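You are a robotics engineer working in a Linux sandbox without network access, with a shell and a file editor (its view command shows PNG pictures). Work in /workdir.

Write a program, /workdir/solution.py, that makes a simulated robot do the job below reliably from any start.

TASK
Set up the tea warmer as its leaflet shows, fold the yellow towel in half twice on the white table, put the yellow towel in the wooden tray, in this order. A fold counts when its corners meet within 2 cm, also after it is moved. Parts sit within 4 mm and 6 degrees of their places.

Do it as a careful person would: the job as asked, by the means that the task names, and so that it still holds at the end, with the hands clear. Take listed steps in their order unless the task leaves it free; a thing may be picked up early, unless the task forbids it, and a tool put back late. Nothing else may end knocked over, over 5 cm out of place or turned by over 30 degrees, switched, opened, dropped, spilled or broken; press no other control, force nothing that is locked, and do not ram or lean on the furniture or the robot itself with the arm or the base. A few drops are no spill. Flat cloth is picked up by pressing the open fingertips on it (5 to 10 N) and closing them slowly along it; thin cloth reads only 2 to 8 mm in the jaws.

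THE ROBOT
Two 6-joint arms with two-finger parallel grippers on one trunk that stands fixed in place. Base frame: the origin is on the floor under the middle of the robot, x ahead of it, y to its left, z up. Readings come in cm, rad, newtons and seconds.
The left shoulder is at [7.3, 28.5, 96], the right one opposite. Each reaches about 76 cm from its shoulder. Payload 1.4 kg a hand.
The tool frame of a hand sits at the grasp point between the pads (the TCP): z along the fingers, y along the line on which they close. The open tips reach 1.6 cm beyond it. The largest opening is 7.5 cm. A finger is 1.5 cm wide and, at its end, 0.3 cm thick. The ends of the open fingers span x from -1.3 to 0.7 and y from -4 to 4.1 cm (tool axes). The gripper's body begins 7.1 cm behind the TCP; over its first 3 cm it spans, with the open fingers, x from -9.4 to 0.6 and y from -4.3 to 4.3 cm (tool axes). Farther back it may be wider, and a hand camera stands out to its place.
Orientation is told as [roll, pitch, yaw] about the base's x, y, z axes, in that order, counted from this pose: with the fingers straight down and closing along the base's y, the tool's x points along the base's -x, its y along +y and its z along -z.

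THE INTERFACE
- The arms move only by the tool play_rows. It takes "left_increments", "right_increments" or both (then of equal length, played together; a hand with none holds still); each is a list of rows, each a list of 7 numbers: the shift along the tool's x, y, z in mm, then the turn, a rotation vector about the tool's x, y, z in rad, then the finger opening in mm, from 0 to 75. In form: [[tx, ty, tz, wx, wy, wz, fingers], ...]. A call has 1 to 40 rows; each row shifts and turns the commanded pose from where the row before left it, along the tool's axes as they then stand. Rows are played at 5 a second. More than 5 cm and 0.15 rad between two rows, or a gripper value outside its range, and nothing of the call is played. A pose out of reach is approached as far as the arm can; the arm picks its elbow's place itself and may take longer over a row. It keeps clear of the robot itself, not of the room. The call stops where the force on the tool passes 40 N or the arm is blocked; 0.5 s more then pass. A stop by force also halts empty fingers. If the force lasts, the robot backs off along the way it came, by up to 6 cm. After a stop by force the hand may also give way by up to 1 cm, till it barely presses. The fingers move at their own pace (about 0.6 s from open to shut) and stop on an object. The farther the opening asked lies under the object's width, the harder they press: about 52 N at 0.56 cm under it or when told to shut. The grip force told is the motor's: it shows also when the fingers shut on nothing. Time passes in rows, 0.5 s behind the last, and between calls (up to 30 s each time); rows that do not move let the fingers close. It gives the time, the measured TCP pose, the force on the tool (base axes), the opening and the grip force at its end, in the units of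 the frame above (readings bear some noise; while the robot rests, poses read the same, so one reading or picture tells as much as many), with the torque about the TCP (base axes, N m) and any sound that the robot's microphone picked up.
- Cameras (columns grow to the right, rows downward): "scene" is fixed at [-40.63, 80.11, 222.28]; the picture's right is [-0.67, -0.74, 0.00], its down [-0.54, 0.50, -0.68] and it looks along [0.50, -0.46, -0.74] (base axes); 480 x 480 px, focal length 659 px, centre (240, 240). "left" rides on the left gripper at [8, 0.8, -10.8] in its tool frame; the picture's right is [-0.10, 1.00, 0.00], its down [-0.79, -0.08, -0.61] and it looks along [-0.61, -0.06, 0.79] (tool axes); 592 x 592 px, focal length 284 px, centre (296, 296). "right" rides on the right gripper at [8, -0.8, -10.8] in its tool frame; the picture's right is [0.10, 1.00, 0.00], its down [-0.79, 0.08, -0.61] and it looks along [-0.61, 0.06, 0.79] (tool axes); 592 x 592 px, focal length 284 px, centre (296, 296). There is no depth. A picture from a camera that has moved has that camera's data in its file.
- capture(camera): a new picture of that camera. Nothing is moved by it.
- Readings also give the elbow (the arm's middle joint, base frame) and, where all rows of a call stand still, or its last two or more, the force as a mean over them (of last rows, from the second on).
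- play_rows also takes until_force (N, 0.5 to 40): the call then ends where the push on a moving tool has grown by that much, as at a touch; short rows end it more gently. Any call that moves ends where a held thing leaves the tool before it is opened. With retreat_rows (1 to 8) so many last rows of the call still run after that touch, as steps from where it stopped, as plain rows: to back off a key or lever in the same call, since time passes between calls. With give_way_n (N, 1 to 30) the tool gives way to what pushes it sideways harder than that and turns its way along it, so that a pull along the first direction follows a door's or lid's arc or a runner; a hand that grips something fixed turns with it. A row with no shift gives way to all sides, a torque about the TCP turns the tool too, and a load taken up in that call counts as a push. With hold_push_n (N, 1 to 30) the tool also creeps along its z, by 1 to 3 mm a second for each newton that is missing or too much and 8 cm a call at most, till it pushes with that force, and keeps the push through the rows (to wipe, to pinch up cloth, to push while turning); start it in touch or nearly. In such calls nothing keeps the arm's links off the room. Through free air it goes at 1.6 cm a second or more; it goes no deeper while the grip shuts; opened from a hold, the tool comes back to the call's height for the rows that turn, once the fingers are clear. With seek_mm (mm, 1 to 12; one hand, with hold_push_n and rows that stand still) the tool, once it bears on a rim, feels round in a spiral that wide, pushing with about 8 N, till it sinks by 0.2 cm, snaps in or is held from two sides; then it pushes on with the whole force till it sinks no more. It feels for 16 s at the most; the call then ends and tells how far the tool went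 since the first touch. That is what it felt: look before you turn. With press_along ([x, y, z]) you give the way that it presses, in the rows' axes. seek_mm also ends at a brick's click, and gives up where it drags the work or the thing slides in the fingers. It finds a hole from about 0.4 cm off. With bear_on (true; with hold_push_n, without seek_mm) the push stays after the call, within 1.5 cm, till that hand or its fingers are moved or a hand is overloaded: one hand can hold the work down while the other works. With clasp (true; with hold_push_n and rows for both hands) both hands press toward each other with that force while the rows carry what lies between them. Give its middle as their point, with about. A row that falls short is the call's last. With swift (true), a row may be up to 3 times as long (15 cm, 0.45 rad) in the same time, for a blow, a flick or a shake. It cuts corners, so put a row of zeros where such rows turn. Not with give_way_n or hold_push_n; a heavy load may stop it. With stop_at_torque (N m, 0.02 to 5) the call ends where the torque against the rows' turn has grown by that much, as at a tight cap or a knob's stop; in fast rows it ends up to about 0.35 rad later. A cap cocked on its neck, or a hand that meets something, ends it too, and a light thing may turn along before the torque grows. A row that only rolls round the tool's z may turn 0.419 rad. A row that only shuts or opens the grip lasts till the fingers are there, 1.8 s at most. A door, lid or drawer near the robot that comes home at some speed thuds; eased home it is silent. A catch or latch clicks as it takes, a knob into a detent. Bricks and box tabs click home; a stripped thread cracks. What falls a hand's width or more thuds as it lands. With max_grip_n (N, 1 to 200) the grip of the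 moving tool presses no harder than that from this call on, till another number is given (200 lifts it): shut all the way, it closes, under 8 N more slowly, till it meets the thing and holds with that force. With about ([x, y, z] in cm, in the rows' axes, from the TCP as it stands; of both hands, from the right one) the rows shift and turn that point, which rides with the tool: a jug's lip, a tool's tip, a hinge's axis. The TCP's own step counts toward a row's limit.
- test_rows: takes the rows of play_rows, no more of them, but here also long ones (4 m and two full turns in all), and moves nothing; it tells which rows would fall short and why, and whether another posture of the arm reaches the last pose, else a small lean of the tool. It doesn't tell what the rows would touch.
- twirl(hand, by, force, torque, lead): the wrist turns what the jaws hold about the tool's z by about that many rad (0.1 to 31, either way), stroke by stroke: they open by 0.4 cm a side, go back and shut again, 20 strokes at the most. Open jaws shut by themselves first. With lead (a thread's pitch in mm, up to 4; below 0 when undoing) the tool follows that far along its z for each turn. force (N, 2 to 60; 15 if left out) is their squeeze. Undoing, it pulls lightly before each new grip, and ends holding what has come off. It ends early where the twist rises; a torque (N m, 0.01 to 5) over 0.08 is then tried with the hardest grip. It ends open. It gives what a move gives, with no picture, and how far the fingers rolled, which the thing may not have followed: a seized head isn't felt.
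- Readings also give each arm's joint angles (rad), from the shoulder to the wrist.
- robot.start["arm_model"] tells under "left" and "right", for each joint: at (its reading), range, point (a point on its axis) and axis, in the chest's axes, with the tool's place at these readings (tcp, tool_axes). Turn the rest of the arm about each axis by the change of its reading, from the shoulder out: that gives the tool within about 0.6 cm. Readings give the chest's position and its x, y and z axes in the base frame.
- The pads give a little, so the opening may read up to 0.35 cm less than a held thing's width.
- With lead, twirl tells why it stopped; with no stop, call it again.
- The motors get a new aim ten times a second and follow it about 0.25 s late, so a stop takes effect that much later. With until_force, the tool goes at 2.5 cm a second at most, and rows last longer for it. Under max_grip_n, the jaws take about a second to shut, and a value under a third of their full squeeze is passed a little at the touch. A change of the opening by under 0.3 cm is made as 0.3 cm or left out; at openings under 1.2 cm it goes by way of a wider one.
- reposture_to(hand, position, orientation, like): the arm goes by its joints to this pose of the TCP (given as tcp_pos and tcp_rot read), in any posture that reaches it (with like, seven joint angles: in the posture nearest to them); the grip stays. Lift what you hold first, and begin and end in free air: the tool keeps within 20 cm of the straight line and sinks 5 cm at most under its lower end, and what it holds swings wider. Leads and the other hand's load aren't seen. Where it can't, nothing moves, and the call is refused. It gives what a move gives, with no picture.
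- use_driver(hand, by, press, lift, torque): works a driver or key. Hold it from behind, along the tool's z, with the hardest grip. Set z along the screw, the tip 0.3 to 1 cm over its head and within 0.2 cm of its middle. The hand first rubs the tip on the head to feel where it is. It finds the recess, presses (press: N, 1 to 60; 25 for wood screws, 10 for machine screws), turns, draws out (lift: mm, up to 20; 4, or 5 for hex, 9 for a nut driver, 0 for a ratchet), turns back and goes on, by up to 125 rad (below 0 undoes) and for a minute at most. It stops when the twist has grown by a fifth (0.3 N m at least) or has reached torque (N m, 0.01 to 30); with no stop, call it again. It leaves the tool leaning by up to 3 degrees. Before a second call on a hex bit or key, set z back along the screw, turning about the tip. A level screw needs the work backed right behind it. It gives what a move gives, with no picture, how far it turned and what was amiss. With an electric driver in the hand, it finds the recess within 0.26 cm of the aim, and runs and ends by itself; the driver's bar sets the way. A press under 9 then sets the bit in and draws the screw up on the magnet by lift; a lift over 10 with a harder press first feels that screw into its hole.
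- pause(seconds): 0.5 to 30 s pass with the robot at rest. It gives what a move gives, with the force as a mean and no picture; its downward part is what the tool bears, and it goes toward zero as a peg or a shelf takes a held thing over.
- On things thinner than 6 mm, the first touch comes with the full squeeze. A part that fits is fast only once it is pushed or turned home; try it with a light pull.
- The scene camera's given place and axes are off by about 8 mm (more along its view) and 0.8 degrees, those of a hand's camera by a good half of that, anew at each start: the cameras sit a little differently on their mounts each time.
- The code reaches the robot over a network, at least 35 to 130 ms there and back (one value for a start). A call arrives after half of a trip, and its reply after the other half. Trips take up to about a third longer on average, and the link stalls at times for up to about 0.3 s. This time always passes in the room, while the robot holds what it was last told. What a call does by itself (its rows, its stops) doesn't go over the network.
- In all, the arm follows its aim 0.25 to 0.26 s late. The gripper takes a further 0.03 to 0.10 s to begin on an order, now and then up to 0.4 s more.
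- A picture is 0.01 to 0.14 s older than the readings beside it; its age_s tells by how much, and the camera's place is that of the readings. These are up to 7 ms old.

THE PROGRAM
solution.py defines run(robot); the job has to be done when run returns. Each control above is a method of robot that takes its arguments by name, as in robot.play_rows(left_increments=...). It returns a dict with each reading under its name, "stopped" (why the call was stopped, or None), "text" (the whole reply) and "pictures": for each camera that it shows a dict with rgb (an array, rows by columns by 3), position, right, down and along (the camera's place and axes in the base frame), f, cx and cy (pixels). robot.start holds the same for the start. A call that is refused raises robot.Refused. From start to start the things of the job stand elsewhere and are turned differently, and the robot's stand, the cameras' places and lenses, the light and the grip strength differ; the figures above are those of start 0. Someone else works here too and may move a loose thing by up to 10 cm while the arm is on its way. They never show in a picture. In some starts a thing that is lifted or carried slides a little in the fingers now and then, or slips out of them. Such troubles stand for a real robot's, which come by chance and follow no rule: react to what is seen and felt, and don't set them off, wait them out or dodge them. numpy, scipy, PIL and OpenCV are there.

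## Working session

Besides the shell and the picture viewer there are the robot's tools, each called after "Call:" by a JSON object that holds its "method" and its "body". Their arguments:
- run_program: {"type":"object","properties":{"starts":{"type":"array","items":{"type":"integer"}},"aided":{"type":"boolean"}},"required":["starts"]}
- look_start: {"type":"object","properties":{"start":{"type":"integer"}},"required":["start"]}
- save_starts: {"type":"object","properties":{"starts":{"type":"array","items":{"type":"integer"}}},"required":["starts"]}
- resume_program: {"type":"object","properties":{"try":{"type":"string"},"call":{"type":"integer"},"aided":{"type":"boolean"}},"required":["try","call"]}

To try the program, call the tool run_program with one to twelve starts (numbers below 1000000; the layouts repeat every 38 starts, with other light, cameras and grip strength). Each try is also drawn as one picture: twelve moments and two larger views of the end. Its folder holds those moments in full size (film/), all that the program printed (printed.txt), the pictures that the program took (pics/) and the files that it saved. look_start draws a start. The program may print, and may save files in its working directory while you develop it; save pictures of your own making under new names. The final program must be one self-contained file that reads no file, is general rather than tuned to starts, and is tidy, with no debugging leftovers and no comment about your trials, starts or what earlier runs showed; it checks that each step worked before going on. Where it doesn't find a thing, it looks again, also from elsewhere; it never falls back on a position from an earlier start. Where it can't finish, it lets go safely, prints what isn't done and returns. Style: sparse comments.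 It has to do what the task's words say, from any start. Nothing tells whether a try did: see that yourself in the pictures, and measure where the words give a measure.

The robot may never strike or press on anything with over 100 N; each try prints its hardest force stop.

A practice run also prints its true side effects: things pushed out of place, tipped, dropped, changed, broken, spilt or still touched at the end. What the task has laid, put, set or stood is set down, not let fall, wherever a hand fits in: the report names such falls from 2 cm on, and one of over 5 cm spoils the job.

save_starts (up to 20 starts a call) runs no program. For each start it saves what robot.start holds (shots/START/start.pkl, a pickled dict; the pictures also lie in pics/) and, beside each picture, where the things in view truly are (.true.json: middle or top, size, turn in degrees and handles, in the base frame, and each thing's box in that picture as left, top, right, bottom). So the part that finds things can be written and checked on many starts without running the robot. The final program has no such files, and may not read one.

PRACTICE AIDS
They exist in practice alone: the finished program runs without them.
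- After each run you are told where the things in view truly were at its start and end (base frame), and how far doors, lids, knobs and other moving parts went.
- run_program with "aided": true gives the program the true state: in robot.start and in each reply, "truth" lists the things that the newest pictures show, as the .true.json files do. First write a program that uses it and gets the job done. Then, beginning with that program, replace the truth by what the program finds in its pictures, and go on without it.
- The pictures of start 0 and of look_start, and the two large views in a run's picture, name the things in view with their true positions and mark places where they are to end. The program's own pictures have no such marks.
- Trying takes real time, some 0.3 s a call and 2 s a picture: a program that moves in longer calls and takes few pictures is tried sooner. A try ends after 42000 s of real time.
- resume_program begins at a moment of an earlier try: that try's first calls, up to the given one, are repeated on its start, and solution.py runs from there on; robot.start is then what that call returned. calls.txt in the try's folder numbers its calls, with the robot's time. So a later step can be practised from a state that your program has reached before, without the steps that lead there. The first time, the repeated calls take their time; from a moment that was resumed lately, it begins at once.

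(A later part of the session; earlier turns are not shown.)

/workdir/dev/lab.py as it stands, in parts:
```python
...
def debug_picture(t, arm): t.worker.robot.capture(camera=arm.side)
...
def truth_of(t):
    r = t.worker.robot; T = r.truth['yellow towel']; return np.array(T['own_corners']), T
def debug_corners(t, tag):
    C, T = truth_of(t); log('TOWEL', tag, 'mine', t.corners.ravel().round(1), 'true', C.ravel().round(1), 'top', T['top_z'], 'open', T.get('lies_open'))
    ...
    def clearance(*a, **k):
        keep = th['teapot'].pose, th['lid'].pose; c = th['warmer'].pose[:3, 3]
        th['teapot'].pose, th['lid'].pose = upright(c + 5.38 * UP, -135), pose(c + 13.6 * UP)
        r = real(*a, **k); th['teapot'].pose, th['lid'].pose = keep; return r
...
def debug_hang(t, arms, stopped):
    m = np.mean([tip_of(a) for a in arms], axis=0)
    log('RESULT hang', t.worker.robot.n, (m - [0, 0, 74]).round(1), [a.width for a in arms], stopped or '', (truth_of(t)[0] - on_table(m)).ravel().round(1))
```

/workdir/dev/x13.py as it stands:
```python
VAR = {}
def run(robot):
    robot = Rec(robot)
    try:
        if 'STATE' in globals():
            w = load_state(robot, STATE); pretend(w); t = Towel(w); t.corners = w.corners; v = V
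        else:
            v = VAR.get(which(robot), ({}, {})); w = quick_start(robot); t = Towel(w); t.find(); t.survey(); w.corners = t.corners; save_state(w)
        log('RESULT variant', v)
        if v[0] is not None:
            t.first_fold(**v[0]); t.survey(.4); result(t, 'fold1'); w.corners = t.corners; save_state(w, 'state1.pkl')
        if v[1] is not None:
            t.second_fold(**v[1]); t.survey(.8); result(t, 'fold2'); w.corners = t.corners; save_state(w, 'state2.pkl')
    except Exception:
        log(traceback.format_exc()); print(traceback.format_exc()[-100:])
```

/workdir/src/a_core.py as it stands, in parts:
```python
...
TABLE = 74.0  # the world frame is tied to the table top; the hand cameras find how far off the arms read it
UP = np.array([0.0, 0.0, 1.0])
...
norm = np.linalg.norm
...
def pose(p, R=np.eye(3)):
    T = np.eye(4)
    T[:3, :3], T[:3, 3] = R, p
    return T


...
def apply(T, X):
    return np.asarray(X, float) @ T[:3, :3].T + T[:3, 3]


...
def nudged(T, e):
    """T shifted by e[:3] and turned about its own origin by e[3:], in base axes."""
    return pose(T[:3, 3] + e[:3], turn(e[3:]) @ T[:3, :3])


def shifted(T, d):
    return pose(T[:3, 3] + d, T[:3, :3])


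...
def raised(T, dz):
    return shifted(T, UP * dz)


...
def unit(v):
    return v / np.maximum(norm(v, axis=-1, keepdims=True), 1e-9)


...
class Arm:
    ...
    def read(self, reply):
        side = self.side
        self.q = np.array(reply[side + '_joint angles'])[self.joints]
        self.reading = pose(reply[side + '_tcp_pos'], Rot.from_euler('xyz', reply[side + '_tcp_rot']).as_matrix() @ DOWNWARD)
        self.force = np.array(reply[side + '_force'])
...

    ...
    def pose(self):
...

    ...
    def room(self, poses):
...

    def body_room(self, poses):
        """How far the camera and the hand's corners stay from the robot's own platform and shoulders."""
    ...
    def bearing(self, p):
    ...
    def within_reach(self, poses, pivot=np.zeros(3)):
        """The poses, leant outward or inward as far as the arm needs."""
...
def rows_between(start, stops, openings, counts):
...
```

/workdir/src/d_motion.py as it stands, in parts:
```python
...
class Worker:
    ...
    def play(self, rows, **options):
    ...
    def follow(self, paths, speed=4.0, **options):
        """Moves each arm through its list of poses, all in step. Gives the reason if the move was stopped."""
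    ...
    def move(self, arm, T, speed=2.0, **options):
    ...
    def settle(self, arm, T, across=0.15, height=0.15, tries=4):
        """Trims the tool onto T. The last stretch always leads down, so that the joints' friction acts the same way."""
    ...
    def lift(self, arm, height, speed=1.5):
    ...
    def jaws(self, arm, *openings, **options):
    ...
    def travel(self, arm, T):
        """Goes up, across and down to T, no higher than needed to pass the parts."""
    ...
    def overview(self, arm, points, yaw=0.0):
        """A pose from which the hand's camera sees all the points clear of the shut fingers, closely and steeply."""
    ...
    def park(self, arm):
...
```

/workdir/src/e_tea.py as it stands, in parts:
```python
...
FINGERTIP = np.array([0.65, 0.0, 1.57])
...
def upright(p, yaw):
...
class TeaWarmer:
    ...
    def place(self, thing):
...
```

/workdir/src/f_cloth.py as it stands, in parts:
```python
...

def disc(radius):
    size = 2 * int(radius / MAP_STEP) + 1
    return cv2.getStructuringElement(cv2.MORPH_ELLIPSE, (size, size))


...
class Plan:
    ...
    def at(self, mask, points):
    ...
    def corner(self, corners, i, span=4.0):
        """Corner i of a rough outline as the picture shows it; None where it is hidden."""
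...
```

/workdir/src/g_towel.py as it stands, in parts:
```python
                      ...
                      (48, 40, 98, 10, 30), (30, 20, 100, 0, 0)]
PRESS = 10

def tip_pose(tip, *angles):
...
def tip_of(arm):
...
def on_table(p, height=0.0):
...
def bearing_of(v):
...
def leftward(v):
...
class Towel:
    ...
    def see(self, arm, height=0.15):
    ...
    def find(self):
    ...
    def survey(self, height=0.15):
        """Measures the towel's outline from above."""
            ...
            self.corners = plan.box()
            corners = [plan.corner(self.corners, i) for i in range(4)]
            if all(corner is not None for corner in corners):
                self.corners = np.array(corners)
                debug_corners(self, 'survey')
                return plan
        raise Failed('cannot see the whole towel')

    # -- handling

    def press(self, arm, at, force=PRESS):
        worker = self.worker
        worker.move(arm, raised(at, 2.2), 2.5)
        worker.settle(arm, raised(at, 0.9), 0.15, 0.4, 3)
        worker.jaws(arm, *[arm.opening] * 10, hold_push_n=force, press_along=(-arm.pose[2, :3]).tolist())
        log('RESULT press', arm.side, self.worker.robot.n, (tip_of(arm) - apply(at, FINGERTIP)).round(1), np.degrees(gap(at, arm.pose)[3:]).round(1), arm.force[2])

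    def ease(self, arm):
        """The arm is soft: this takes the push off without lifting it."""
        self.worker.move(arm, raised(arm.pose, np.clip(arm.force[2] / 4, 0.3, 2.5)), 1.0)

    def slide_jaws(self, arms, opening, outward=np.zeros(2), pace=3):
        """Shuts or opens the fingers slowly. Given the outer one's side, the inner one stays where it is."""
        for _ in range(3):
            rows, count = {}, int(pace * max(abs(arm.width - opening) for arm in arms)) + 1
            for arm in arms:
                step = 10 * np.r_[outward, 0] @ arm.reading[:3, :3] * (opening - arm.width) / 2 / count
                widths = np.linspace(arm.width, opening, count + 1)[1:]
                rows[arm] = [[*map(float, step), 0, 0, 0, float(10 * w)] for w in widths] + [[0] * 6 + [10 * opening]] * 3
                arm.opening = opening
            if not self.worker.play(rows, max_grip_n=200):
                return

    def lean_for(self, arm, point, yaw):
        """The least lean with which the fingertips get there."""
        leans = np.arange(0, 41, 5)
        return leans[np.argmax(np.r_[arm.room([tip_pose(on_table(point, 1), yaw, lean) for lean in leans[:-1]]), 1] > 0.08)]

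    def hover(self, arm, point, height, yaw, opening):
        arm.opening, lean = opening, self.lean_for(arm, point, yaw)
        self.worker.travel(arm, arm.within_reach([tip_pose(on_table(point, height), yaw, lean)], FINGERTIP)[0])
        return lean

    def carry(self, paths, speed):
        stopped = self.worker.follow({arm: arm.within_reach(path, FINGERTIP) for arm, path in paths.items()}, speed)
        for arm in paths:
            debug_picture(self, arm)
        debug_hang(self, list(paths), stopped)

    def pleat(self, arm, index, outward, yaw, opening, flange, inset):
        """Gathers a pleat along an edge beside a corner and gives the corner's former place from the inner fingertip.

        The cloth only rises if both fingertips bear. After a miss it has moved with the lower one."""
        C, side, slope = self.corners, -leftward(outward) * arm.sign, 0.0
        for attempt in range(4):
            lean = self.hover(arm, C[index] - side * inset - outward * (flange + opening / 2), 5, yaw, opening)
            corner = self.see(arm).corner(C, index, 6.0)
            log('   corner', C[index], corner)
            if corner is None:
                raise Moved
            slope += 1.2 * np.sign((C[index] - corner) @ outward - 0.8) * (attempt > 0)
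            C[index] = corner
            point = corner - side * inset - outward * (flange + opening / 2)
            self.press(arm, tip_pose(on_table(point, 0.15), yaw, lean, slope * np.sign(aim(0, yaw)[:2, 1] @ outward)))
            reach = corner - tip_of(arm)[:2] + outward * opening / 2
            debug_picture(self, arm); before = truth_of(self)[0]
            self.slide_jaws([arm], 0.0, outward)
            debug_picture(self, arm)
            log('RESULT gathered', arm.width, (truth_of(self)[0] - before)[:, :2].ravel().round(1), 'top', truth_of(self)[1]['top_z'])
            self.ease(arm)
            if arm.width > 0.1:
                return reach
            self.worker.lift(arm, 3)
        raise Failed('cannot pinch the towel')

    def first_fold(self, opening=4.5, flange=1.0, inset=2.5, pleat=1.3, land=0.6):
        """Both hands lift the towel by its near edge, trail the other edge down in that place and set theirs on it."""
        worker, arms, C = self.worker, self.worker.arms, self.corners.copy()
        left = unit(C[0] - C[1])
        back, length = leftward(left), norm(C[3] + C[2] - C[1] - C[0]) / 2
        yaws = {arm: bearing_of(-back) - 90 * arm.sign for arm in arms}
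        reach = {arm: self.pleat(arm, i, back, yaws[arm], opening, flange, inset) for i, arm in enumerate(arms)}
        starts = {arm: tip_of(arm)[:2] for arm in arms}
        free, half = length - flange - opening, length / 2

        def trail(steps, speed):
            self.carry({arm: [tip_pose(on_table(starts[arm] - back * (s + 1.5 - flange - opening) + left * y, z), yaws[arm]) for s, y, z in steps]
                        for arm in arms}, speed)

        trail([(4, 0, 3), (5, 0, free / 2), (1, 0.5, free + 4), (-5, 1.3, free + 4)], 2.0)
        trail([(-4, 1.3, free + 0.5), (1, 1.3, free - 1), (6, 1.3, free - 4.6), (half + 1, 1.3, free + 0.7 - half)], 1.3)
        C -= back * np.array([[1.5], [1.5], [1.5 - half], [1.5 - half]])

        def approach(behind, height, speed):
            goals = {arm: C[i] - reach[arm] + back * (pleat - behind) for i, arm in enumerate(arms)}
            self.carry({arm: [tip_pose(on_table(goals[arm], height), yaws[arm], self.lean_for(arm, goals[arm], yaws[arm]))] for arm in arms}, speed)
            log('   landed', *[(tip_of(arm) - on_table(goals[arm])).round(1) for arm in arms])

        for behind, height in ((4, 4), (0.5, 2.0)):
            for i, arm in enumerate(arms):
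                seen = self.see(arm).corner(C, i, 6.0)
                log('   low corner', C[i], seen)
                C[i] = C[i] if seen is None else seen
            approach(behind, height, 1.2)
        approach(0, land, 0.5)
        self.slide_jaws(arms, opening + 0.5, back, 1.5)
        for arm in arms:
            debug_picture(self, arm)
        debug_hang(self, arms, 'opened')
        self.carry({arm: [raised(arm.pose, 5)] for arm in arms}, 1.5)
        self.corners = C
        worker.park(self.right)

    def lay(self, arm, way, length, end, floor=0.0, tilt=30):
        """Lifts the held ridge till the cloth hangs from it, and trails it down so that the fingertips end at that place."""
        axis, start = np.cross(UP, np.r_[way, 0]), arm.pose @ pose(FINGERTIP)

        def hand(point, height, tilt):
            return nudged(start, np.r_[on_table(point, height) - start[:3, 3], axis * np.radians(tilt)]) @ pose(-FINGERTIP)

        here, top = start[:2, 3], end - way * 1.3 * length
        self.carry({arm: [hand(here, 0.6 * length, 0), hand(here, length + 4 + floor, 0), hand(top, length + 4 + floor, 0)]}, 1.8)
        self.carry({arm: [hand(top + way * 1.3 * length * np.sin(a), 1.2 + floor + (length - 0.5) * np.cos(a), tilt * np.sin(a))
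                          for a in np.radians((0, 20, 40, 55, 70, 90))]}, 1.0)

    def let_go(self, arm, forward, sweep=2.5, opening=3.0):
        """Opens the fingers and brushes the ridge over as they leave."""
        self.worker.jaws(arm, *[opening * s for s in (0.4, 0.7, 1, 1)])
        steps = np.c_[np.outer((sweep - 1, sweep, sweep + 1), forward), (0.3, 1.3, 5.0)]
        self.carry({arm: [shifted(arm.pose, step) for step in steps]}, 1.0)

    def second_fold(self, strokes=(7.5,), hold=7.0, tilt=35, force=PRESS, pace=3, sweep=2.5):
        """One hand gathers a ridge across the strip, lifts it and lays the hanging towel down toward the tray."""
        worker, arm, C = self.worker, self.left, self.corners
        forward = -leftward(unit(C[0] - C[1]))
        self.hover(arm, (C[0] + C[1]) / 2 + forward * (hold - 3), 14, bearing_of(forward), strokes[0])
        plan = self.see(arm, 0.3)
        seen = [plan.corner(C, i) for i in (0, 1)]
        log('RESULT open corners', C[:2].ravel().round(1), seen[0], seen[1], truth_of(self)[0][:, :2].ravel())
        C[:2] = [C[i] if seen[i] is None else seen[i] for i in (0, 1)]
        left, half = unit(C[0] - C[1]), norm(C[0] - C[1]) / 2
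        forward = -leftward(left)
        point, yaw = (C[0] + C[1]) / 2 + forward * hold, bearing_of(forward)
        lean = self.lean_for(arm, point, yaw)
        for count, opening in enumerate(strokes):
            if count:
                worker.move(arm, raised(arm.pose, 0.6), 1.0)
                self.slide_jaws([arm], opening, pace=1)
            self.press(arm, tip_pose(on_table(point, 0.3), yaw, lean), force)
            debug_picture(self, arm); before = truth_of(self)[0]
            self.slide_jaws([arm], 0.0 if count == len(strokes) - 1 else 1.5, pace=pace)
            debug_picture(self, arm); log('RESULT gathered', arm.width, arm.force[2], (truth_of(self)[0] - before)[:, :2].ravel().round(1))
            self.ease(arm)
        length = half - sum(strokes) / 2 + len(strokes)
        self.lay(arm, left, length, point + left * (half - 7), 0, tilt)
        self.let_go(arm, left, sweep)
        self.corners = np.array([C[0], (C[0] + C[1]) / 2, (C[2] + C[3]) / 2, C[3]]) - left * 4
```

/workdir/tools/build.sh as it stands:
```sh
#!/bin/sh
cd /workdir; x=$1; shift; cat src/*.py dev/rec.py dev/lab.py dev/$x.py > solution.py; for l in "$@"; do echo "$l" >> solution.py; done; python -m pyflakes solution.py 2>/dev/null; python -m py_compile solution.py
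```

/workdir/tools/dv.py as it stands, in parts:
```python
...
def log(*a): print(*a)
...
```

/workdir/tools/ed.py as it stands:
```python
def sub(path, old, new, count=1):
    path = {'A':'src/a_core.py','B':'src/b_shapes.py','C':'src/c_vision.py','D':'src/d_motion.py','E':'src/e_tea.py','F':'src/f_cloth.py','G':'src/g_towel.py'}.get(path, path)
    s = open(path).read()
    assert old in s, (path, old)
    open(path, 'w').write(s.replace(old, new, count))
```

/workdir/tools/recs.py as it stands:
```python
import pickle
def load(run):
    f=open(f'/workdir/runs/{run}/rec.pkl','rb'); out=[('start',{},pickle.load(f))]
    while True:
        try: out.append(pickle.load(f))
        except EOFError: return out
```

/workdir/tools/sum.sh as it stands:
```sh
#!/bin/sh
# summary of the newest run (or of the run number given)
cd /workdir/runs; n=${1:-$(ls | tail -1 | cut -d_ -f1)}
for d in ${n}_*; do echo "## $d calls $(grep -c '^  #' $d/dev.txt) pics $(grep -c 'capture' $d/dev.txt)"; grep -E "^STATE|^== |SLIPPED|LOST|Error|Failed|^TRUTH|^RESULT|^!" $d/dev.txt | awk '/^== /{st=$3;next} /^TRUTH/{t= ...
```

```bash
cd /workdir && python - <<'E'
import sys; sys.path.insert(0,'tools')
from ed import sub
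s=open('src/g_towel.py').read()
head=s[:s.index('    # -- handling')]
body='''    # -- handling

    def lean_for(self, arm, point, yaw):
        """The least lean with which the fingertips get there."""
        leans = np.arange(0, 41, 5)
        return leans[np.argmax(np.r_[arm.room([tip_pose(on_table(point, 1), yaw, lean) for lean in leans[:-1]]), 1] > 0.08)]

    def hand_at(self, arm, point, height, yaw):
        return arm.within_reach([tip_pose(on_table(point, height), yaw, self.lean_for(arm, point, yaw))], FINGERTIP)[0]

    def press(self, arm, at, force=PRESS):
        worker, options = self.worker, dict(hold_push_n=force, press_along=(-at[2, :3]).tolist())
        worker.move(arm, raised(at, 2.2), 2.5)
        worker.settle(arm, raised(at, 0.9), 0.15, 0.4, 3)
        worker.jaws(arm, *[arm.opening] * 10, **options)
        slopes = [arm.pose[2, 1]]
        for _ in range(2):  # the push rolls the soft wrist, and one fingertip would not bear
            if abs(arm.pose[2, 1]) > 0.004:
                level = nudged(arm.reading @ pose(FINGERTIP), np.r_[0, 0, 0, np.cross(UP, arm.pose[:3, 1]) * arm.pose[2, 1]]) @ pose(-FINGERTIP)
                worker.play({arm: rows_between(arm.reading, [level] * 2, [arm.opening] * 2, [2, 3])}, **options)
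                slopes.append(arm.pose[2, 1])
        log('RESULT press', arm.side, self.worker.robot.n, (tip_of(arm) - apply(at, FINGERTIP)).round(1), 'slope', np.degrees(slopes).round(1), arm.force[2])

    def ease(self, arms):
        """The arms are soft: this takes the push off without lifting them."""
        self.worker.follow({arm: [raised(arm.pose, np.clip(arm.force[2] / 4, 0.3, 3.5))] for arm in arms}, 1.0)

    def slide_jaws(self, arms, opening, pace=3):
        for _ in range(3):
            count = int(pace * max(abs(arm.width - opening) for arm in arms)) + 2
            for arm in arms:
                arm.opening = opening
            rows = {arm: [[0] * 6 + [float(10 * w)] for w in [*np.linspace(arm.width, opening, count)[1:], *[opening] * 3]] for arm in arms}
            if not self.worker.play(rows, max_grip_n=200):
                return

    def carry(self, paths, speed):
        stopped = self.worker.follow({arm: arm.within_reach(path, FINGERTIP) for arm, path in paths.items()}, speed)
        for arm in paths:
            debug_picture(self, arm)
        debug_hang(self, list(paths), stopped)

    def drag(self, shift):
        """Slides the towel over the table under the fingertips."""
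        arm, point = self.left, self.corners.mean(0) + shift * 0.8
        arm.opening = 6.0
        start = self.hand_at(arm, point, 0.15, arm.bearing(point))
        self.worker.travel(arm, raised(start, 4))
        self.press(arm, start, 4)
        self.worker.follow({arm: arm.within_reach([shifted(arm.pose, np.r_[shift * s, 0]) for s in (0.5, 1)], FINGERTIP)}, 1.0)
        self.ease([arm])
        self.worker.lift(arm, 4)

    def lay(self, arms, way, length, end, floor=0.0, tilt=35, trail=1.2, stretch=0.0):
        """Lifts the held ridge till the cloth hangs from it, and trails it down so that the hands' middle ends at that place."""
        axis, starts = np.cross(UP, np.r_[way, 0]), {arm: arm.pose @ pose(FINGERTIP) for arm in arms}
        here = np.mean([T[:2, 3] for T in starts.values()], axis=0)

        def hand(arm, point, height, tilt):
            start = starts[arm]
            point = point + start[:2, 3] - here + stretch * unit(start[:2, 3] - here)
            return nudged(start, np.r_[on_table(point, height) - start[:3, 3], axis * np.radians(tilt)]) @ pose(-FINGERTIP)

        top = end - way * trail * length
        steps = [(here, 0.6 * length, 0), (here, length + 4 + floor, 0), (top, length + 4 + floor, 0)]
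        self.carry({arm: [hand(arm, *step) for step in steps] for arm in arms}, 1.8)
        steps = [(top + way * trail * length * np.sin(a), 1.2 + floor + (length - 0.5) * np.cos(a), tilt * np.sin(a))
                 for a in np.radians((0, 20, 40, 55, 70, 90))]
        self.carry({arm: [hand(arm, *step) for step in steps] for arm in arms}, 1.0)

    def let_go(self, arms, forward, sweep=2.5, opening=3.0):
        """Opens the fingers and brushes the ridge over as they leave."""
        self.slide_jaws(arms, opening, 1)
        steps = np.c_[np.outer((sweep - 1, sweep, sweep + 1), forward), (0.3, 1.3, 5.0)]
        self.carry({arm: [shifted(arm.pose, step) for step in steps] for arm in arms}, 1.0)

    def first_fold(self, inset=3.0, force=PRESS, opening=7.5, tilt=35, stretch=0.25, share=0.6, sweep=2.5):
        """Both hands gather a ridge across the middle, lift it and lay the hanging towel down toward the robot."""
        worker, arms, flat, C = self.worker, self.worker.arms, self.survey(), self.corners
        ends = (C[0] + C[3]) / 2, (C[1] + C[2]) / 2
        left = unit(share * leftward(unit(C[3] + C[2] - C[1] - C[0])) + (1 - share) * unit(ends[0] - ends[1]))
        forward, half = -leftward(left), norm(C[3] + C[2] - C[1] - C[0]) / 4
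        holds = {arm: C.mean(0) + left * arm.sign * (norm(ends[0] - ends[1]) / 2 - inset) for arm in arms}
        yaws = {arm: bearing_of(forward) - 90 * arm.sign for arm in arms}
        for pull in np.arange(0, 9.5, 0.5):
            poses = [self.hand_at(arm, holds[arm] - forward * pull, height, yaws[arm]) for arm in arms for height in (0, 5)]
            if self.world.clearance(poses, opening).min() > 1.3 and min(-T[2, 2] for T in poses) > 0.88:
                break
        log('RESULT pull', pull)
        self.drag(-forward * (pull + 0.3))
        self.corners = C - forward * pull
        self.left.opening = 0.0
        worker.travel(self.left, worker.overview(self.left, np.insert(self.corners, 2, TABLE, axis=1)))
        plan = self.see(self.left)
        far = [plan.corner(self.corners, i) for i in (2, 3)]
        angle = bearing_of(far[1] - far[0]) - bearing_of(C[3] - C[2])
        now = lambda points: turned(points - C[2:].mean(0), angle) + np.mean(far, axis=0)
        self.corners = now(C)
        debug_corners(self, 'pulled')
        for arm in arms:
            arm.opening, point = opening, now(holds[arm])
            patch = np.array([forward * a - left * arm.sign * b for a in np.arange(-9, 9, 0.4) for b in np.arange(-inset - 0.5, 6, 0.4)])
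            worker.travel(arm, self.hand_at(arm, point, 5, yaws[arm] + angle))
            point, turn, fit = flat.match(self.see(arm), holds[arm], patch, point, angle)
            log('RESULT match', point - now(holds[arm]), round(turn - angle, 1), round(fit, 2))
            self.press(arm, self.hand_at(arm, point, 0.15, yaws[arm] + angle), force)
            under = flat.match(self.see(arm), holds[arm], patch, point, angle)[0]
            log('RESULT under', under - tip_of(arm)[:2])
        before, tips = truth_of(self)[0], [tip_of(arm) for arm in arms]
        self.slide_jaws(arms, 0.0)
        for arm in arms:
            plan, found = self.see(arm), []
            for side in (1, -1):
                patch = np.array([forward * a * side - left * arm.sign * b for a in np.arange(5.5, 13, 0.3) for b in np.arange(-inset - 0.5, 5, 0.3)])
                point, turn, fit = flat.match(plan, holds[arm], patch, tip_of(arm)[:2] - forward * side * 3.2, angle)
                found += [(point - tip_of(arm)[:2]) @ forward, turn - angle, fit]
            log('RESULT halves', arm.side, arm.width, np.array(found), 'd', round(found[0] + found[3], 2))
        log('RESULT gathered', (truth_of(self)[0] - before)[:, :2].ravel().round(1), 'hands', *[(tip_of(a) - p)[:2].round(1) for a, p in zip(arms, tips)])
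        self.ease(arms)
        middle = np.mean([tip_of(arm)[:2] for arm in arms], axis=0)
        end = middle + forward * ((C[:2].mean(0) - middle) @ forward + 0.5)
        self.lay(arms, -forward, half - opening / 2 + 0.3, end, 0, tilt, stretch=stretch)
        self.let_go(arms, -forward, sweep)
        self.corners = np.vstack([C[:2], C[2:] - forward * half]) - forward * 2.5
        worker.park(self.right)

    def second_fold(self, strokes=(7.5,), hold=7.3, tilt=35, force=PRESS, pace=3, sweep=2.5):
        """One hand gathers a ridge across the strip, lifts it and lays the hanging towel down toward the tray."""
        worker, arm, C = self.worker, self.left, self.corners
        forward = -leftward(unit(C[3] - C[2]))
        arm.opening = strokes[0]
        worker.travel(arm, self.hand_at(arm, C.mean(0) + forward * 5, 16, bearing_of(forward)))
        plan = self.see(arm, 0.3)
        seen = [plan.corner(C, i) for i in (2, 3)]
        log('RESULT open corners', C[2:].ravel().round(1), seen[0], seen[1], truth_of(self)[0][:, :2].ravel())
        C[2:] = [C[i] if corner is None else corner for i, corner in zip((2, 3), seen)]
        left, half = unit(C[3] - C[2]), norm(C[3] - C[2]) / 2
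        forward = -leftward(left)
        point, yaw = C[2:].mean(0) - forward * hold, bearing_of(forward)
        for count, opening in enumerate(strokes):
            if count:
                worker.move(arm, raised(arm.pose, 0.6), 1.0)
                self.slide_jaws([arm], opening, pace=1)
            self.press(arm, self.hand_at(arm, point, 0.3, yaw), force)
            debug_picture(self, arm); before = truth_of(self)[0]; tip = tip_of(arm)
            self.slide_jaws([arm], 0.0 if count == len(strokes) - 1 else 1.5, pace=pace)
            debug_picture(self, arm); log('RESULT gathered', arm.width, arm.force[2], (truth_of(self)[0] - before)[:, :2].ravel().round(1), 'hand', (tip_of(arm) - tip)[:2].round(1))
            self.ease([arm])
        length = half - sum(strokes) / 2 + len(strokes)
        self.lay([arm], left, length, point + left * (half - 7), 0, tilt, 1.3)
        self.let_go([arm], left, sweep)
        self.corners = np.array([C[0], (C[0] + C[1]) / 2, (C[2] + C[3]) / 2, C[3]]) - left * 4
'''
open('src/g_towel.py','w').write(head+body)
sub('G','PRESS = 10','PRESS = 15')
sub('F','''def disc(radius):''','''def turned(points, degrees):
    return points @ turn(UP * np.radians(degrees))[:2, :2].T


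def disc(radius):''')
open('src/f_cloth.py','a').write('''
    def match(self, other, point, patch, guess, angle, span=1.4):
        """Finds the pattern of a patch round the point in another plan: the point's place there, the turn and the likeness."""
        patch = patch[self.at(self.seen, point + patch)]
        pattern, best = self.at(self.yellow, point + patch), (guess, angle, 0.0)
        for step, swing in ((span / 7, 2.0), (span / 28, 0.5)):
            shifts = best[0] + step * np.array(list(product(range(-7, 8), repeat=2)))
            for trial in best[1] + swing * np.arange(-3, 4):
                points = shifts[:, None] + turned(patch, trial)
                seen = other.at(other.seen, points)
                count = seen.sum(1, keepdims=True)
                a, b = (seen * (v - (seen * v).sum(1, keepdims=True) / (count + 1e-9)) for v in (pattern, other.at(other.yellow, points)))
                likeness = (a * b).sum(1) / (norm(a, axis=1) * norm(b, axis=1) + 1e-9) * (count[:, 0] > 0.2 * len(patch))
                if likeness.max() > best[2]:
                    best = shifts[likeness.argmax()], trial, likeness.max()
        return best
''')
sub('dev/x13.py','t.find(); t.survey(); w.corners','t.find(); w.corners')
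E
cat > dev/g5.py <<'E'
exec(open('/workdir/tools/dv.py').read())
import pickle
class R: pass
r=R(); r.start=pickle.load(open('/workdir/shots/2/start.pkl','rb'))
w=Worker(r); th=w.things; t=Towel(w)
for tx,ty in [(41.5,-7.1),(41.5,7.9),(46.5,-7.1),(46.5,7.9),(51.5,-7.1),(51.5,2.9),(51.5,12.9),(56.5,-7.1),(56.5,-2.1),(56.5,12.9)]:
    c=np.array([tx+2.5,ty-27.4,74.]); th['warmer'].pose=pose(c)
    th['teapot'].pose, th['lid'].pose = upright(c + 5.38 * UP, -135), pose(c + 13.6 * UP)
    arms=w.arms; holds={a:np.array([tx,ty+a.sign*15.1]) for a in arms}; fw=np.array([1.,0])
    for pull in np.arange(0, 9.5, 0.5):
        poses = [t.hand_at(arm, holds[arm] - fw * pull, height, -90*arm.sign) for arm in arms for height in (0, 5)]
        if w.world.clearance(poses, 7.5).min() > 1.3 and min(-T[2, 2] for T in poses) > 0.88: break
    out=[]
    for a,T in zip(arms,poses[::2]):
        start=T@pose(FINGERTIP); L=11.6; end=np.array([tx-14.5,holds[a][1]]); top=end+fw*1.2*L
        steps=[(start[:2,3],.6*L,0),(start[:2,3],L+4,0),(top,L+4,0)]+[(top-fw*1.2*L*np.sin(x),1.2+(L-.5)*np.cos(x),35*np.sin(x)) for x in np.radians((0,20,40,55,70,90))]
        P=a.within_reach([nudged(start,np.r_[on_table(p,h)-start[:3,3],np.cross(UP,[-1,0,0])*np.radians(tl)])@pose(-FINGERTIP) for p,h,tl in steps],FINGERTIP)
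        out.append((round(np.degrees(np.arccos(-T[2,2]))),w.world.clearance(P,0).min().round(1),a.room(P).min().round(2),a.body_room(P).min().round(1),round(np.degrees(np.arccos(-P[3][2,2]))),round(np.degrees(np.arccos(-P[-1][2,2])))))
    print(tx,ty,pull,w.world.clearance(poses, 7.5).min().round(1),np.array(out).ravel())
E
python dev/g5.py
```

```text
41.5 -7.1 7.5 1.5 [ 0.    3.    0.25  0.6   0.   28.    0.    3.    0.2   0.6   0.   28.  ]
41.5 7.9 7.5 1.5 [ 0.    3.    0.17  0.6   0.   28.    0.    3.    0.23  0.6   0.   28.  ]
46.5 -7.1 7.5 1.5 [ 0.    3.    0.07  4.9   0.   35.    0.    3.    0.25  4.9   0.   35.  ]
46.5 7.9 7.5 1.5 [ 0.    3.    0.22  4.9   0.   35.    0.    3.    0.18  4.9   0.   35.  ]
51.5 -7.1 7.5 1.5 [ 0.    3.    0.13  9.9   5.   35.    0.    3.    0.15  9.9   0.   35.  ]
51.5 2.9 7.5 1.5 [ 0.    3.    0.08  9.9   0.   35.    0.    3.    0.05  9.9   0.   35.  ]
51.5 12.9 7.5 1.5 [ 0.    3.    0.2   9.9   0.   35.    0.    3.    0.14  9.9  14.   35.  ]
56.5 -7.1 7.5 1.5 [ 0.    3.    0.1  14.9  14.   35.    0.    3.    0.21 14.9   5.   35.  ]
56.5 -2.1 7.5 1.5 [ 0.    3.    0.06 14.9   9.   35.    0.    3.    0.04 14.9   5.   35.  ]
56.5 12.9 8.0 1.7 [ 0.    3.    0.05 14.9   0.   35.    5.    3.    0.1  14.9  21.   35.  ]
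```

```bash
cd /workdir && sed -i 's/@ forward + 0.5)$/@ forward + 1.5)/; s/- forward \* half\]) - forward \* 2.5/- forward * half]) - forward * 1.5/' src/g_towel.py && tools/build.sh x13
```

```text
(no output)
```

Call:
{"method": "run_program", "body": {"starts": [2,12,18,34], "aided": true}}

```text
start 2: the program ran to its end; ended at 175 s after 85 calls; force stops 0; side effects: none; picture: runs/038_start2/film.png
truly, at the start (base frame, cm): green tea warmer middle [54.0, -24.5, 76.5], turned -45.0 degrees; tealight middle [42.3, -26.7, 74.8], turned -85.0 degrees; cross grate middle [37.0, -39.5, 74.6], turned -41.0 degrees; green teapot middle [51.7, -51.4, 78.4], turned -172.0 degrees; ginger piece middle [34.2, -28.8, 74.8], turned -87.0 degrees; steel infuser middle [51.6, -36.6, 77.0], turned -94.0 degrees; blooming tea ball middle [39.9, -19.5, 76.0], turned -99.0 degrees; green teapot lid middle [35.8, -56.7, 75.9], turned -76.0 degrees; yellow towel middle [51.5, 2.9, 74.1], its own corners [[35.4, 21.2, 74.2], [36.6, -15.0, 74.3], [66.7, -14.9, 74.1], [65.5, 21.4, 74.1]], 100% lying open; white table top [56.5, -8.0, 74.0], turned -90.0 degrees; towel tray top [52.9, 33.0, 74.5], turned -1.0 degrees; little dish middle [39.9, -19.5, 74.6], turned -99.0 degrees; gingerbread roof middle [31.5, -80.5, 75.2], turned 0.0 degrees; lower tree half middle [45.5, -76.1, 78.7], turned -90.0 degrees; gingerbread fence middle [40.5, -80.5, 76.9], turned -90.0 degrees; wooden tray middle [52.9, 33.0, 75.2], turned -1.0 degrees
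truly, at the end (base frame, cm): green tea warmer middle [54.0, -24.5, 76.5], turned -45.0 degrees; tealight middle [42.3, -26.7, 74.8], turned -85.0 degrees; cross grate middle [37.0, -39.5, 74.6], turned -41.0 degrees; green teapot middle [51.7, -51.4, 78.4], turned -172.0 degrees; ginger piece middle [34.2, -28.8, 74.8], turned -87.0 degrees; steel infuser middle [51.6, -36.6, 77.0], turned -94.0 degrees; blooming tea ball middle [39.9, -19.5, 76.0], turned -99.0 degrees; green teapot lid middle [35.8, -56.7, 75.9], turned -76.0 degrees; yellow towel middle [42.8, 9.8, 74.8], its own corners [[50.0, 1.4, 74.1], [51.0, 2.1, 74.1], [52.0, 2.5, 74.1], [49.1, 5.2, 74.1]], 26% lying open; white table top [56.5, -8.0, 74.0], turned -90.0 degrees; towel tray top [52.9, 33.0, 74.5], turned -1.0 degrees; little dish middle [39.9, -19.5, 74.6], turned -99.0 degrees; wooden tray middle [52.9, 33.0, 75.2], turned -1.0 degrees

start 12: the program ran to its end; ended at 176 s after 84 calls; force stops 0; side effects: none; picture: runs/038_start12/film.png
truly, at the start (base frame, cm): green tea warmer middle [44.0, -24.5, 76.5], turned -45.0 degrees; tealight middle [32.3, -27.3, 74.8], turned -89.0 degrees; cross grate middle [28.0, -36.6, 74.6], turned -45.0 degrees; green teapot middle [41.5, -46.5, 78.4], turned 179.0 degrees; ginger piece middle [23.8, -34.6, 74.8], turned -93.0 degrees; steel infuser middle [43.0, -35.5, 77.0], turned -90.0 degrees; blooming tea ball middle [27.8, -19.6, 76.0], turned -93.0 degrees; green teapot lid middle [25.7, -55.0, 75.9], turned -112.0 degrees; yellow towel middle [41.5, 2.9, 74.1], its own corners [[25.4, 21.2, 74.2], [26.6, -15.0, 74.3], [56.7, -14.9, 74.1], [55.5, 21.4, 74.1]], 100% lying open; white table top [46.5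, -8.0, 74.0], turned -90.0 degrees; towel tray top [44.8, 32.6, 74.5], turned 0.0 degrees; little dish middle [27.8, -19.6, 74.6], turned -93.0 degrees; teapot leaflet middle [63.9, -38.0, 85.4], turned -90.0 degrees; wooden tray middle [44.8, 32.6, 75.2], turned 0.0 degrees
truly, at the end (base frame, cm): green tea warmer middle [44.0, -24.5, 76.5], turned -45.0 degrees; tealight middle [32.3, -27.3, 74.8], turned -89.0 degrees; cross grate middle [28.0, -36.6, 74.6], turned -45.0 degrees; green teapot middle [41.5, -46.5, 78.4], turned 179.0 degrees; ginger piece middle [23.8, -34.6, 74.8], turned -93.0 degrees; steel infuser middle [43.0, -35.5, 77.0], turned -90.0 degrees; blooming tea ball middle [27.8, -19.6, 76.0], turned -93.0 degrees; green teapot lid middle [25.7, -55.0, 75.9], turned -112.0 degrees; yellow towel middle [30.1, 8.6, 74.8], its own corners [[37.6, -0.3, 74.1], [37.0, -0.1, 74.3], [37.5, -0.2, 74.4], [36.1, 4.1, 74.2]], 25% lying open; white table top [46.5, -8.0, 74.0], turned -90.0 degrees; towel tray top [44.8, 32.6, 74.5], turned 0.0 degrees; little dish middle [27.8, -19.6, 74.6], turned -93.0 degrees; wooden tray middle [44.8, 32.6, 75.2], turned 0.0 degrees; teapot leaflet middle [63.9, -38.0, 85.4], turned -90.0 degrees; lower tree half middle [35.5, -76.1, 78.7], turned -90.0 degrees

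start 18: the program ran to its end; ended at 142 s after 73 calls; force stops 0; side effects: none; picture: runs/038_start18/film.png
truly, at the start (base frame, cm): green tea warmer middle [54.0, -29.5, 76.5], turned -45.0 degrees; tealight middle [38.1, -34.3, 74.8], turned -101.0 degrees; cross grate middle [38.2, -42.5, 74.6], turned -43.0 degrees; green teapot middle [53.9, -52.0, 78.4], turned 180.0 degrees; ginger piece middle [39.4, -62.1, 74.8], turned -1.0 degrees; steel infuser middle [52.6, -41.0, 77.0], turned -89.0 degrees; blooming tea ball middle [37.0, -25.7, 76.0], turned -99.0 degrees; green teapot lid middle [48.6, -63.3, 75.9], turned 177.0 degrees; yellow towel middle [51.5, -2.1, 74.1], its own corners [[35.4, 16.2, 74.2], [36.6, -20.0, 74.3], [66.7, -19.9, 74.1], [65.5, 16.4, 74.1]], 100% lying open; white table top [56.5, -13.0, 74.0], turned -90.0 degrees; towel tray top [53.9, 28.2, 74.5], turned 1.0 degrees; little dish middle [37.0, -25.7, 74.6], turned -99.0 degrees; gingerbread roof middle [31.5, -85.5, 75.2], turned 0.0 degrees; lower tree half middle [45.5, -81.1, 78.7], turned -90.0 degrees; wooden tray middle [53.9, 28.2, 75.2], turned 1.0 degrees; gingerbread fence middle [40.5, -85.5, 76.9], turned -90.0 degrees
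truly, at the end (base frame, cm): green tea warmer middle [54.0, -29.5, 76.5], turned -45.0 degrees; tealight middle [38.1, -34.3, 74.8], turned -101.0 degrees; cross grate middle [38.2, -42.5, 74.6], turned -43.0 degrees; green teapot middle [53.9, -52.0, 78.4], turned 180.0 degrees; ginger piece middle [39.4, -62.1, 74.8], turned -1.0 degrees; steel infuser middle [52.6, -41.0, 77.0], turned -89.0 degrees; blooming tea ball middle [37.0, -25.7, 76.0], turned -99.0 degrees; green teapot lid middle [48.6, -63.3, 75.9], turned 177.0 degrees; yellow towel middle [40.3, -1.8, 74.5], its own corners [[42.2, 17.1, 74.1], [47.0, -18.8, 74.1], [51.1, -17.5, 74.1], [42.9, 14.6, 74.2]], 48% lying open; white table top [56.5, -13.0, 74.0], turned -90.0 degrees; towel tray top [53.9, 28.2, 74.5], turned 1.0 degrees; little dish middle [37.0, -25.7, 74.6], turned -99.0 degrees; wooden tray middle [53.9, 28.2, 75.2], turned 1.0 degrees
survey
    raise Failed('cannot see the whole towel')
<run_path>.Failed: cannot see the whole towel

start 34: the program ran to its end; ended at 144 s after 75 calls; force stops 0; side effects: none; picture: runs/038_start34/film.png
truly, at the start (base frame, cm): green tea warmer middle [59.0, -14.5, 76.5], turned -45.0 degrees; tealight middle [46.7, -18.7, 74.8], turned -90.0 degrees; cross grate middle [43.4, -26.0, 74.6], turned -40.0 degrees; green teapot middle [58.9, -37.0, 78.4], turned 180.0 degrees; ginger piece middle [47.7, -27.3, 74.8], turned -78.0 degrees; steel infuser middle [58.0, -25.5, 77.0], turned -90.0 degrees; blooming tea ball middle [45.4, -9.0, 76.0], turned -86.0 degrees; green teapot lid middle [42.7, -44.3, 75.9], turned 121.0 degrees; yellow towel middle [56.5, 12.9, 74.1], its own corners [[40.4, 31.2, 74.2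], [41.6, -5.0, 74.3], [71.7, -4.9, 74.1], [70.5, 31.4, 74.1]], 100% lying open; white table top [61.5, 2.0, 74.0], turned -90.0 degrees; towel tray top [54.1, 43.7, 74.5], turned 1.0 degrees; gingerbread roof middle [36.5, -70.5, 75.2], turned 0.0 degrees; little dish middle [45.4, -9.0, 74.6], turned -86.0 degrees; lower tree half middle [50.5, -66.1, 78.7], turned -90.0 degrees; gingerbread fence middle [45.5, -70.5, 76.9], turned -90.0 degrees; pointed tree half middle [50.5, -74.9, 79.0], turned -90.0 degrees
truly, at the end (base frame, cm): green tea warmer middle [59.0, -14.5, 76.5], turned -45.0 degrees; tealight middle [46.7, -18.7, 74.8], turned -90.0 degrees; cross grate middle [43.4, -26.0, 74.6], turned -40.0 degrees; green teapot middle [58.9, -37.0, 78.4], turned 180.0 degrees; ginger piece middle [47.7, -27.3, 74.8], turned -78.0 degrees; steel infuser middle [58.0, -25.5, 77.0], turned -90.0 degrees; blooming tea ball middle [45.4, -9.0, 76.0], turned -86.0 degrees; green teapot lid middle [42.7, -44.3, 75.9], turned 121.0 degrees; yellow towel middle [46.2, 14.2, 74.2], its own corners [[49.4, 33.1, 74.1], [53.9, -2.7, 74.1], [55.8, -2.7, 74.1], [52.1, 33.1, 74.1]], 55% lying open; white table top [61.5, 2.0, 74.0], turned -90.0 degrees; towel tray top [54.1, 43.7, 74.5], turned 1.0 degrees; little dish middle [45.4, -9.0, 74.6], turned -86.0 degrees; wooden tray middle [54.1, 43.7, 75.2], turned 1.0 degrees; gingerbread roof middle [36.5, -70.5, 75.2], turned 0.0 degrees; lower tree half middle [50.5, -66.1, 78.7], turned -90.0 degrees; gingerbread fence middle [45.5, -70.5, 76.9], turned -90.0 degrees
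survey
    raise Failed('cannot see the whole towel')
<run_path>.Failed: cannot see the whole towel
```

```bash
cd /workdir && tools/sum.sh | grep -v "RESULT hang" | cut -c3-
```

```text
 038_start12 calls 90 pics 34
STATE state.pkl call 25
RESULT variant ({}, {})
RESULT pull 7.5
RESULT press left 31 [ 0.  -0.  -0.1] slope [-0.1] 3.9
RESULT match [0.2  0.15] -0.5 0.98
RESULT press left 41 [-0.2 -0.  -0.1] slope [-0.2] 15.8
RESULT under [-0.07  0.18]
RESULT match [0.1 0. ] 0.0 0.98
RESULT press right 47 [ 0.  -0.2 -0.1] slope [0.2] 14.2
RESULT under [ 0.04 -0.18]
RESULT halves left 0.3 [-3.55  1.5   0.94  3.7  -0.5   0.98] d 0.15
RESULT halves right 0.25 [-3.5  -1.    0.95  3.4   0.    0.96] d -0.1
RESULT gathered [ 3.9  0.3  3.4  0.2 -3.5 -0.3 -3.3  0.1] hands [ 0. -0.] [ 0.  -0.1]
RESULT fold1 # 65 0-3 [-0.8  0.8 -0.1] 1-2 [-0.3  0.7 -0.1] top 75.8 open 0.51
STATE state1.pkl call 65
RESULT open corners [ 38.9 -15.   36.1  21.3] [ 38.99 -15.05] [36.32 21.65] [ 35.5  21.6  38.7 -14.5  39.  -15.2  36.3  20.8]
RESULT press left 70 [-0.  -0.1 -0.2] slope [0.1] 13.1
RESULT gathered 0.3 1.7 [ 0.7 -3.5 -0.2  2.8  0.   3.3  0.8 -4.3] hand [ 0.1 -0.2]
RESULT fold2 # 84 0-3 [ 1.5 -4.4 -0.1] 1-2 [-0.5  0.1 -0.1] 0-1 [ 0.6 -0.2 -0.2] 3-2 [-1.4  4.3 -0.2] max 4.6 top 77.0 open 0.25
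STATE state2.pkl call 84

 038_start18 calls 79 pics 30
STATE state.pkl call 25
RESULT variant ({}, {})
RESULT pull 7.5
RESULT press left 31 [ 0.1 -0.2 -0.2] slope [-0.2] 3.6
RESULT match [0.3  0.15] -0.5 0.97
RESULT press left 41 [ 0.  -0.1 -0.1] slope [0.1] 11.7
RESULT under [-0.13  0.05]
RESULT match [0.25 0.3 ] -0.5 0.97
RESULT press right 49 [0.2 0.  0.4] slope [-0.2 -0.3  0.1] 15.4
RESULT under [ 0.02 -0.24]
RESULT halves left 0.28 [-2.55  7.5   0.64  3.75 -3.    0.97] d 1.2
RESULT halves right 0.31 [-3.8   2.5   0.95  3.15 -2.5   0.97] d -0.65
RESULT gathered [ 4.2  0.1  3.1  0.1 -0.4  1.9 -6.7  1.4] hands [ 0.2 -0.1] [-0.1 -0.1]
    raise Failed('cannot see the whole towel')
<run_path>.Failed: cannot see the whole towel

 038_start2 calls 91 pics 34
STATE state.pkl call 25
RESULT variant ({}, {})
RESULT pull 7.5
RESULT press left 31 [ 0.1 -0.1 -0.1] slope [-0.2] 4.7
RESULT match [-0.15  0.1 ] 0.5 0.98
RESULT press left 41 [ 0.1 -0.  -0.1] slope [-0.] 12.6
RESULT under [-0.21  0.18]
RESULT match [-0.2  -0.05] 0.5 0.98
RESULT press right 49 [ 0.3 -0.  -0.1] slope [-0.5 -0.5 -0.2] 15.1
RESULT under [-0.16 -0.02]
RESULT halves left 0.35 [-3.3   3.    0.96  3.75 -1.    0.98] d 0.45
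RESULT halves right 0.22 [-3.6  -0.5   0.98  3.35  1.5   0.97] d -0.25
RESULT gathered [ 4.2  0.1  3.9  0.2 -2.7 -0.1 -3.1  0.2] hands [ 0.2 -0. ] [0.5 0.1]
RESULT fold1 # 67 0-3 [-0.9  6.  -0.1] 1-2 [-0.3  0.2 -0.2] top 77.7 open 0.51
STATE state1.pkl call 67
RESULT open corners [ 50.3 -15.1  52.6  20.8] [ 50.16 -14.99] [51.38 21.37] [ 47.2  22.   49.3 -14.2  49.6 -14.4  48.1  16. ]
RESULT press left 72 [ 0.  -0.  -0.2] slope [-0.2] 11.1
RESULT gathered 0.32 9.6 [ 1.3 -3.6  0.9  3.4  0.9  3.5  0.6 -2.5] hand [ 0.1 -0.5]
RESULT fold2 # 85 0-3 [ 0.9 -3.8  0. ] 1-2 [-1.  -0.4  0. ] 0-1 [-1.  -0.7  0. ] 3-2 [-2.9  2.7  0. ] max 4.0 top 77.0 open 0.26
STATE state2.pkl call 85

 038_start34 calls 81 pics 30
STATE state.pkl call 25
RESULT variant ({}, {})
RESULT pull 8.0
RESULT press left 31 [0.1 0.  0.1] slope [0.1] 4.2
RESULT match [0.25 0.25] 0.5 0.98
RESULT press left 41 [0.  0.  0.2] slope [0.1] 12.8
RESULT under [ 0.09 -0.25]
RESULT match [ 0.1 -0.1] -0.5 0.97
RESULT press right 51 [-0.  -0.1 -0.1] slope [-0.3  0.2 -0.1] 14.0
RESULT under [-0.04 -0.07]
RESULT halves left 0.33 [-2.81  6.    0.97  3.8   0.5   0.96] d 0.98
RESULT halves right 0.2 [-2.15  0.    0.96  4.01  4.5   0.93] d 1.87
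RESULT gathered [ 4.2  0.4  5.6  0.6 -0.9  1.3 -2.9  1.4] hands [0.4 0.2] [1.1 1.1]
    raise Failed('cannot see the whole towel')
<run_path>.Failed: cannot see the whole towel
```

```bash
cd /workdir && grep -h "RESULT hang" runs/038_start12/dev.txt runs/038_start2/dev.txt | cut -c1-150; python tools/pm.py 6 300 0,0,592,480 038_start12:50-84 038_start2:52-85
```

```text
RESULT hang 55 [41.7  2.6 15.9] [0.3, 0.25]  [ -2.5  18.4   4.   -1.5 -17.3   4.1  -0.6 -18.2   4.   -0.5  17.7   4.5]
RESULT hang 58 [27.4  2.4  1.4] [0.29, 0.25]  [  8.   19.1   0.1  11.4 -16.9   0.1  11.6 -17.6   0.2   8.8  18.3   0.2]
RESULT hang 62 [24.3  2.4  4.2] [2.98, 3.04] short [ 11.2  19.2   0.1  14.4 -16.9   0.1  14.7 -17.6   0.2  12.   18.4   0.2]
RESULT hang 77 [31.  -6.  19.7] [0.3]  [ 7.9  0.3  4.4  7.3 -0.1  4.8  7.6 -0.4  5.   7.8  3.3  6.1]
RESULT hang 79 [29.6 13.8  1.3] [0.3]  [  8.1 -14.    0.1   7.5 -13.8   0.3   7.9 -13.9   0.4   6.5  -9.7   0.1]
RESULT hang 82 [29.1 17.5  5.8] [3.0]  [  8.5 -17.8   0.1   7.9 -17.6   0.3   8.4 -17.7   0.4   7.  -13.4   0.2]
RESULT hang 57 [52.5  2.4 15.1] [0.22, 0.22]  [ -2.4  19.8   4.1  -1.3 -16.    2.2   1.3 -16.2   2.6   1.5  12.9   4.4]
RESULT hang 60 [39.6  2.5  1.4] [0.22, 0.22]  [  7.6  19.5   0.1   9.6 -16.7   0.1  10.  -16.8   0.3   8.5  13.5   0.3]
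RESULT hang 64 [35.7  2.6  6. ] [3.02, 3.02]  [ 11.5  19.4   0.1  13.6 -16.8   0.1  13.9 -17.    0.3  12.4  13.4   0.2]
RESULT hang 78 [42.9 -5.3 18.4] [0.32]  [ 9.1  2.4  5.2  9.2  2.4  5.9 10.1  2.5  6.9  7.8  2.6  6.2]
RESULT hang 80 [43.9 14.2  1.4] [0.32]  [  6.1 -12.8   0.1   7.1 -12.    0.1   8.1 -11.7   0.1   5.2  -9.    0.1]
RESULT hang 83 [43.8 17.6  5.7] [3.05]  [  6.2 -16.2   0.1   7.2 -15.5   0.1   8.2 -15.1   0.1   5.3 -12.4   0.1]
```

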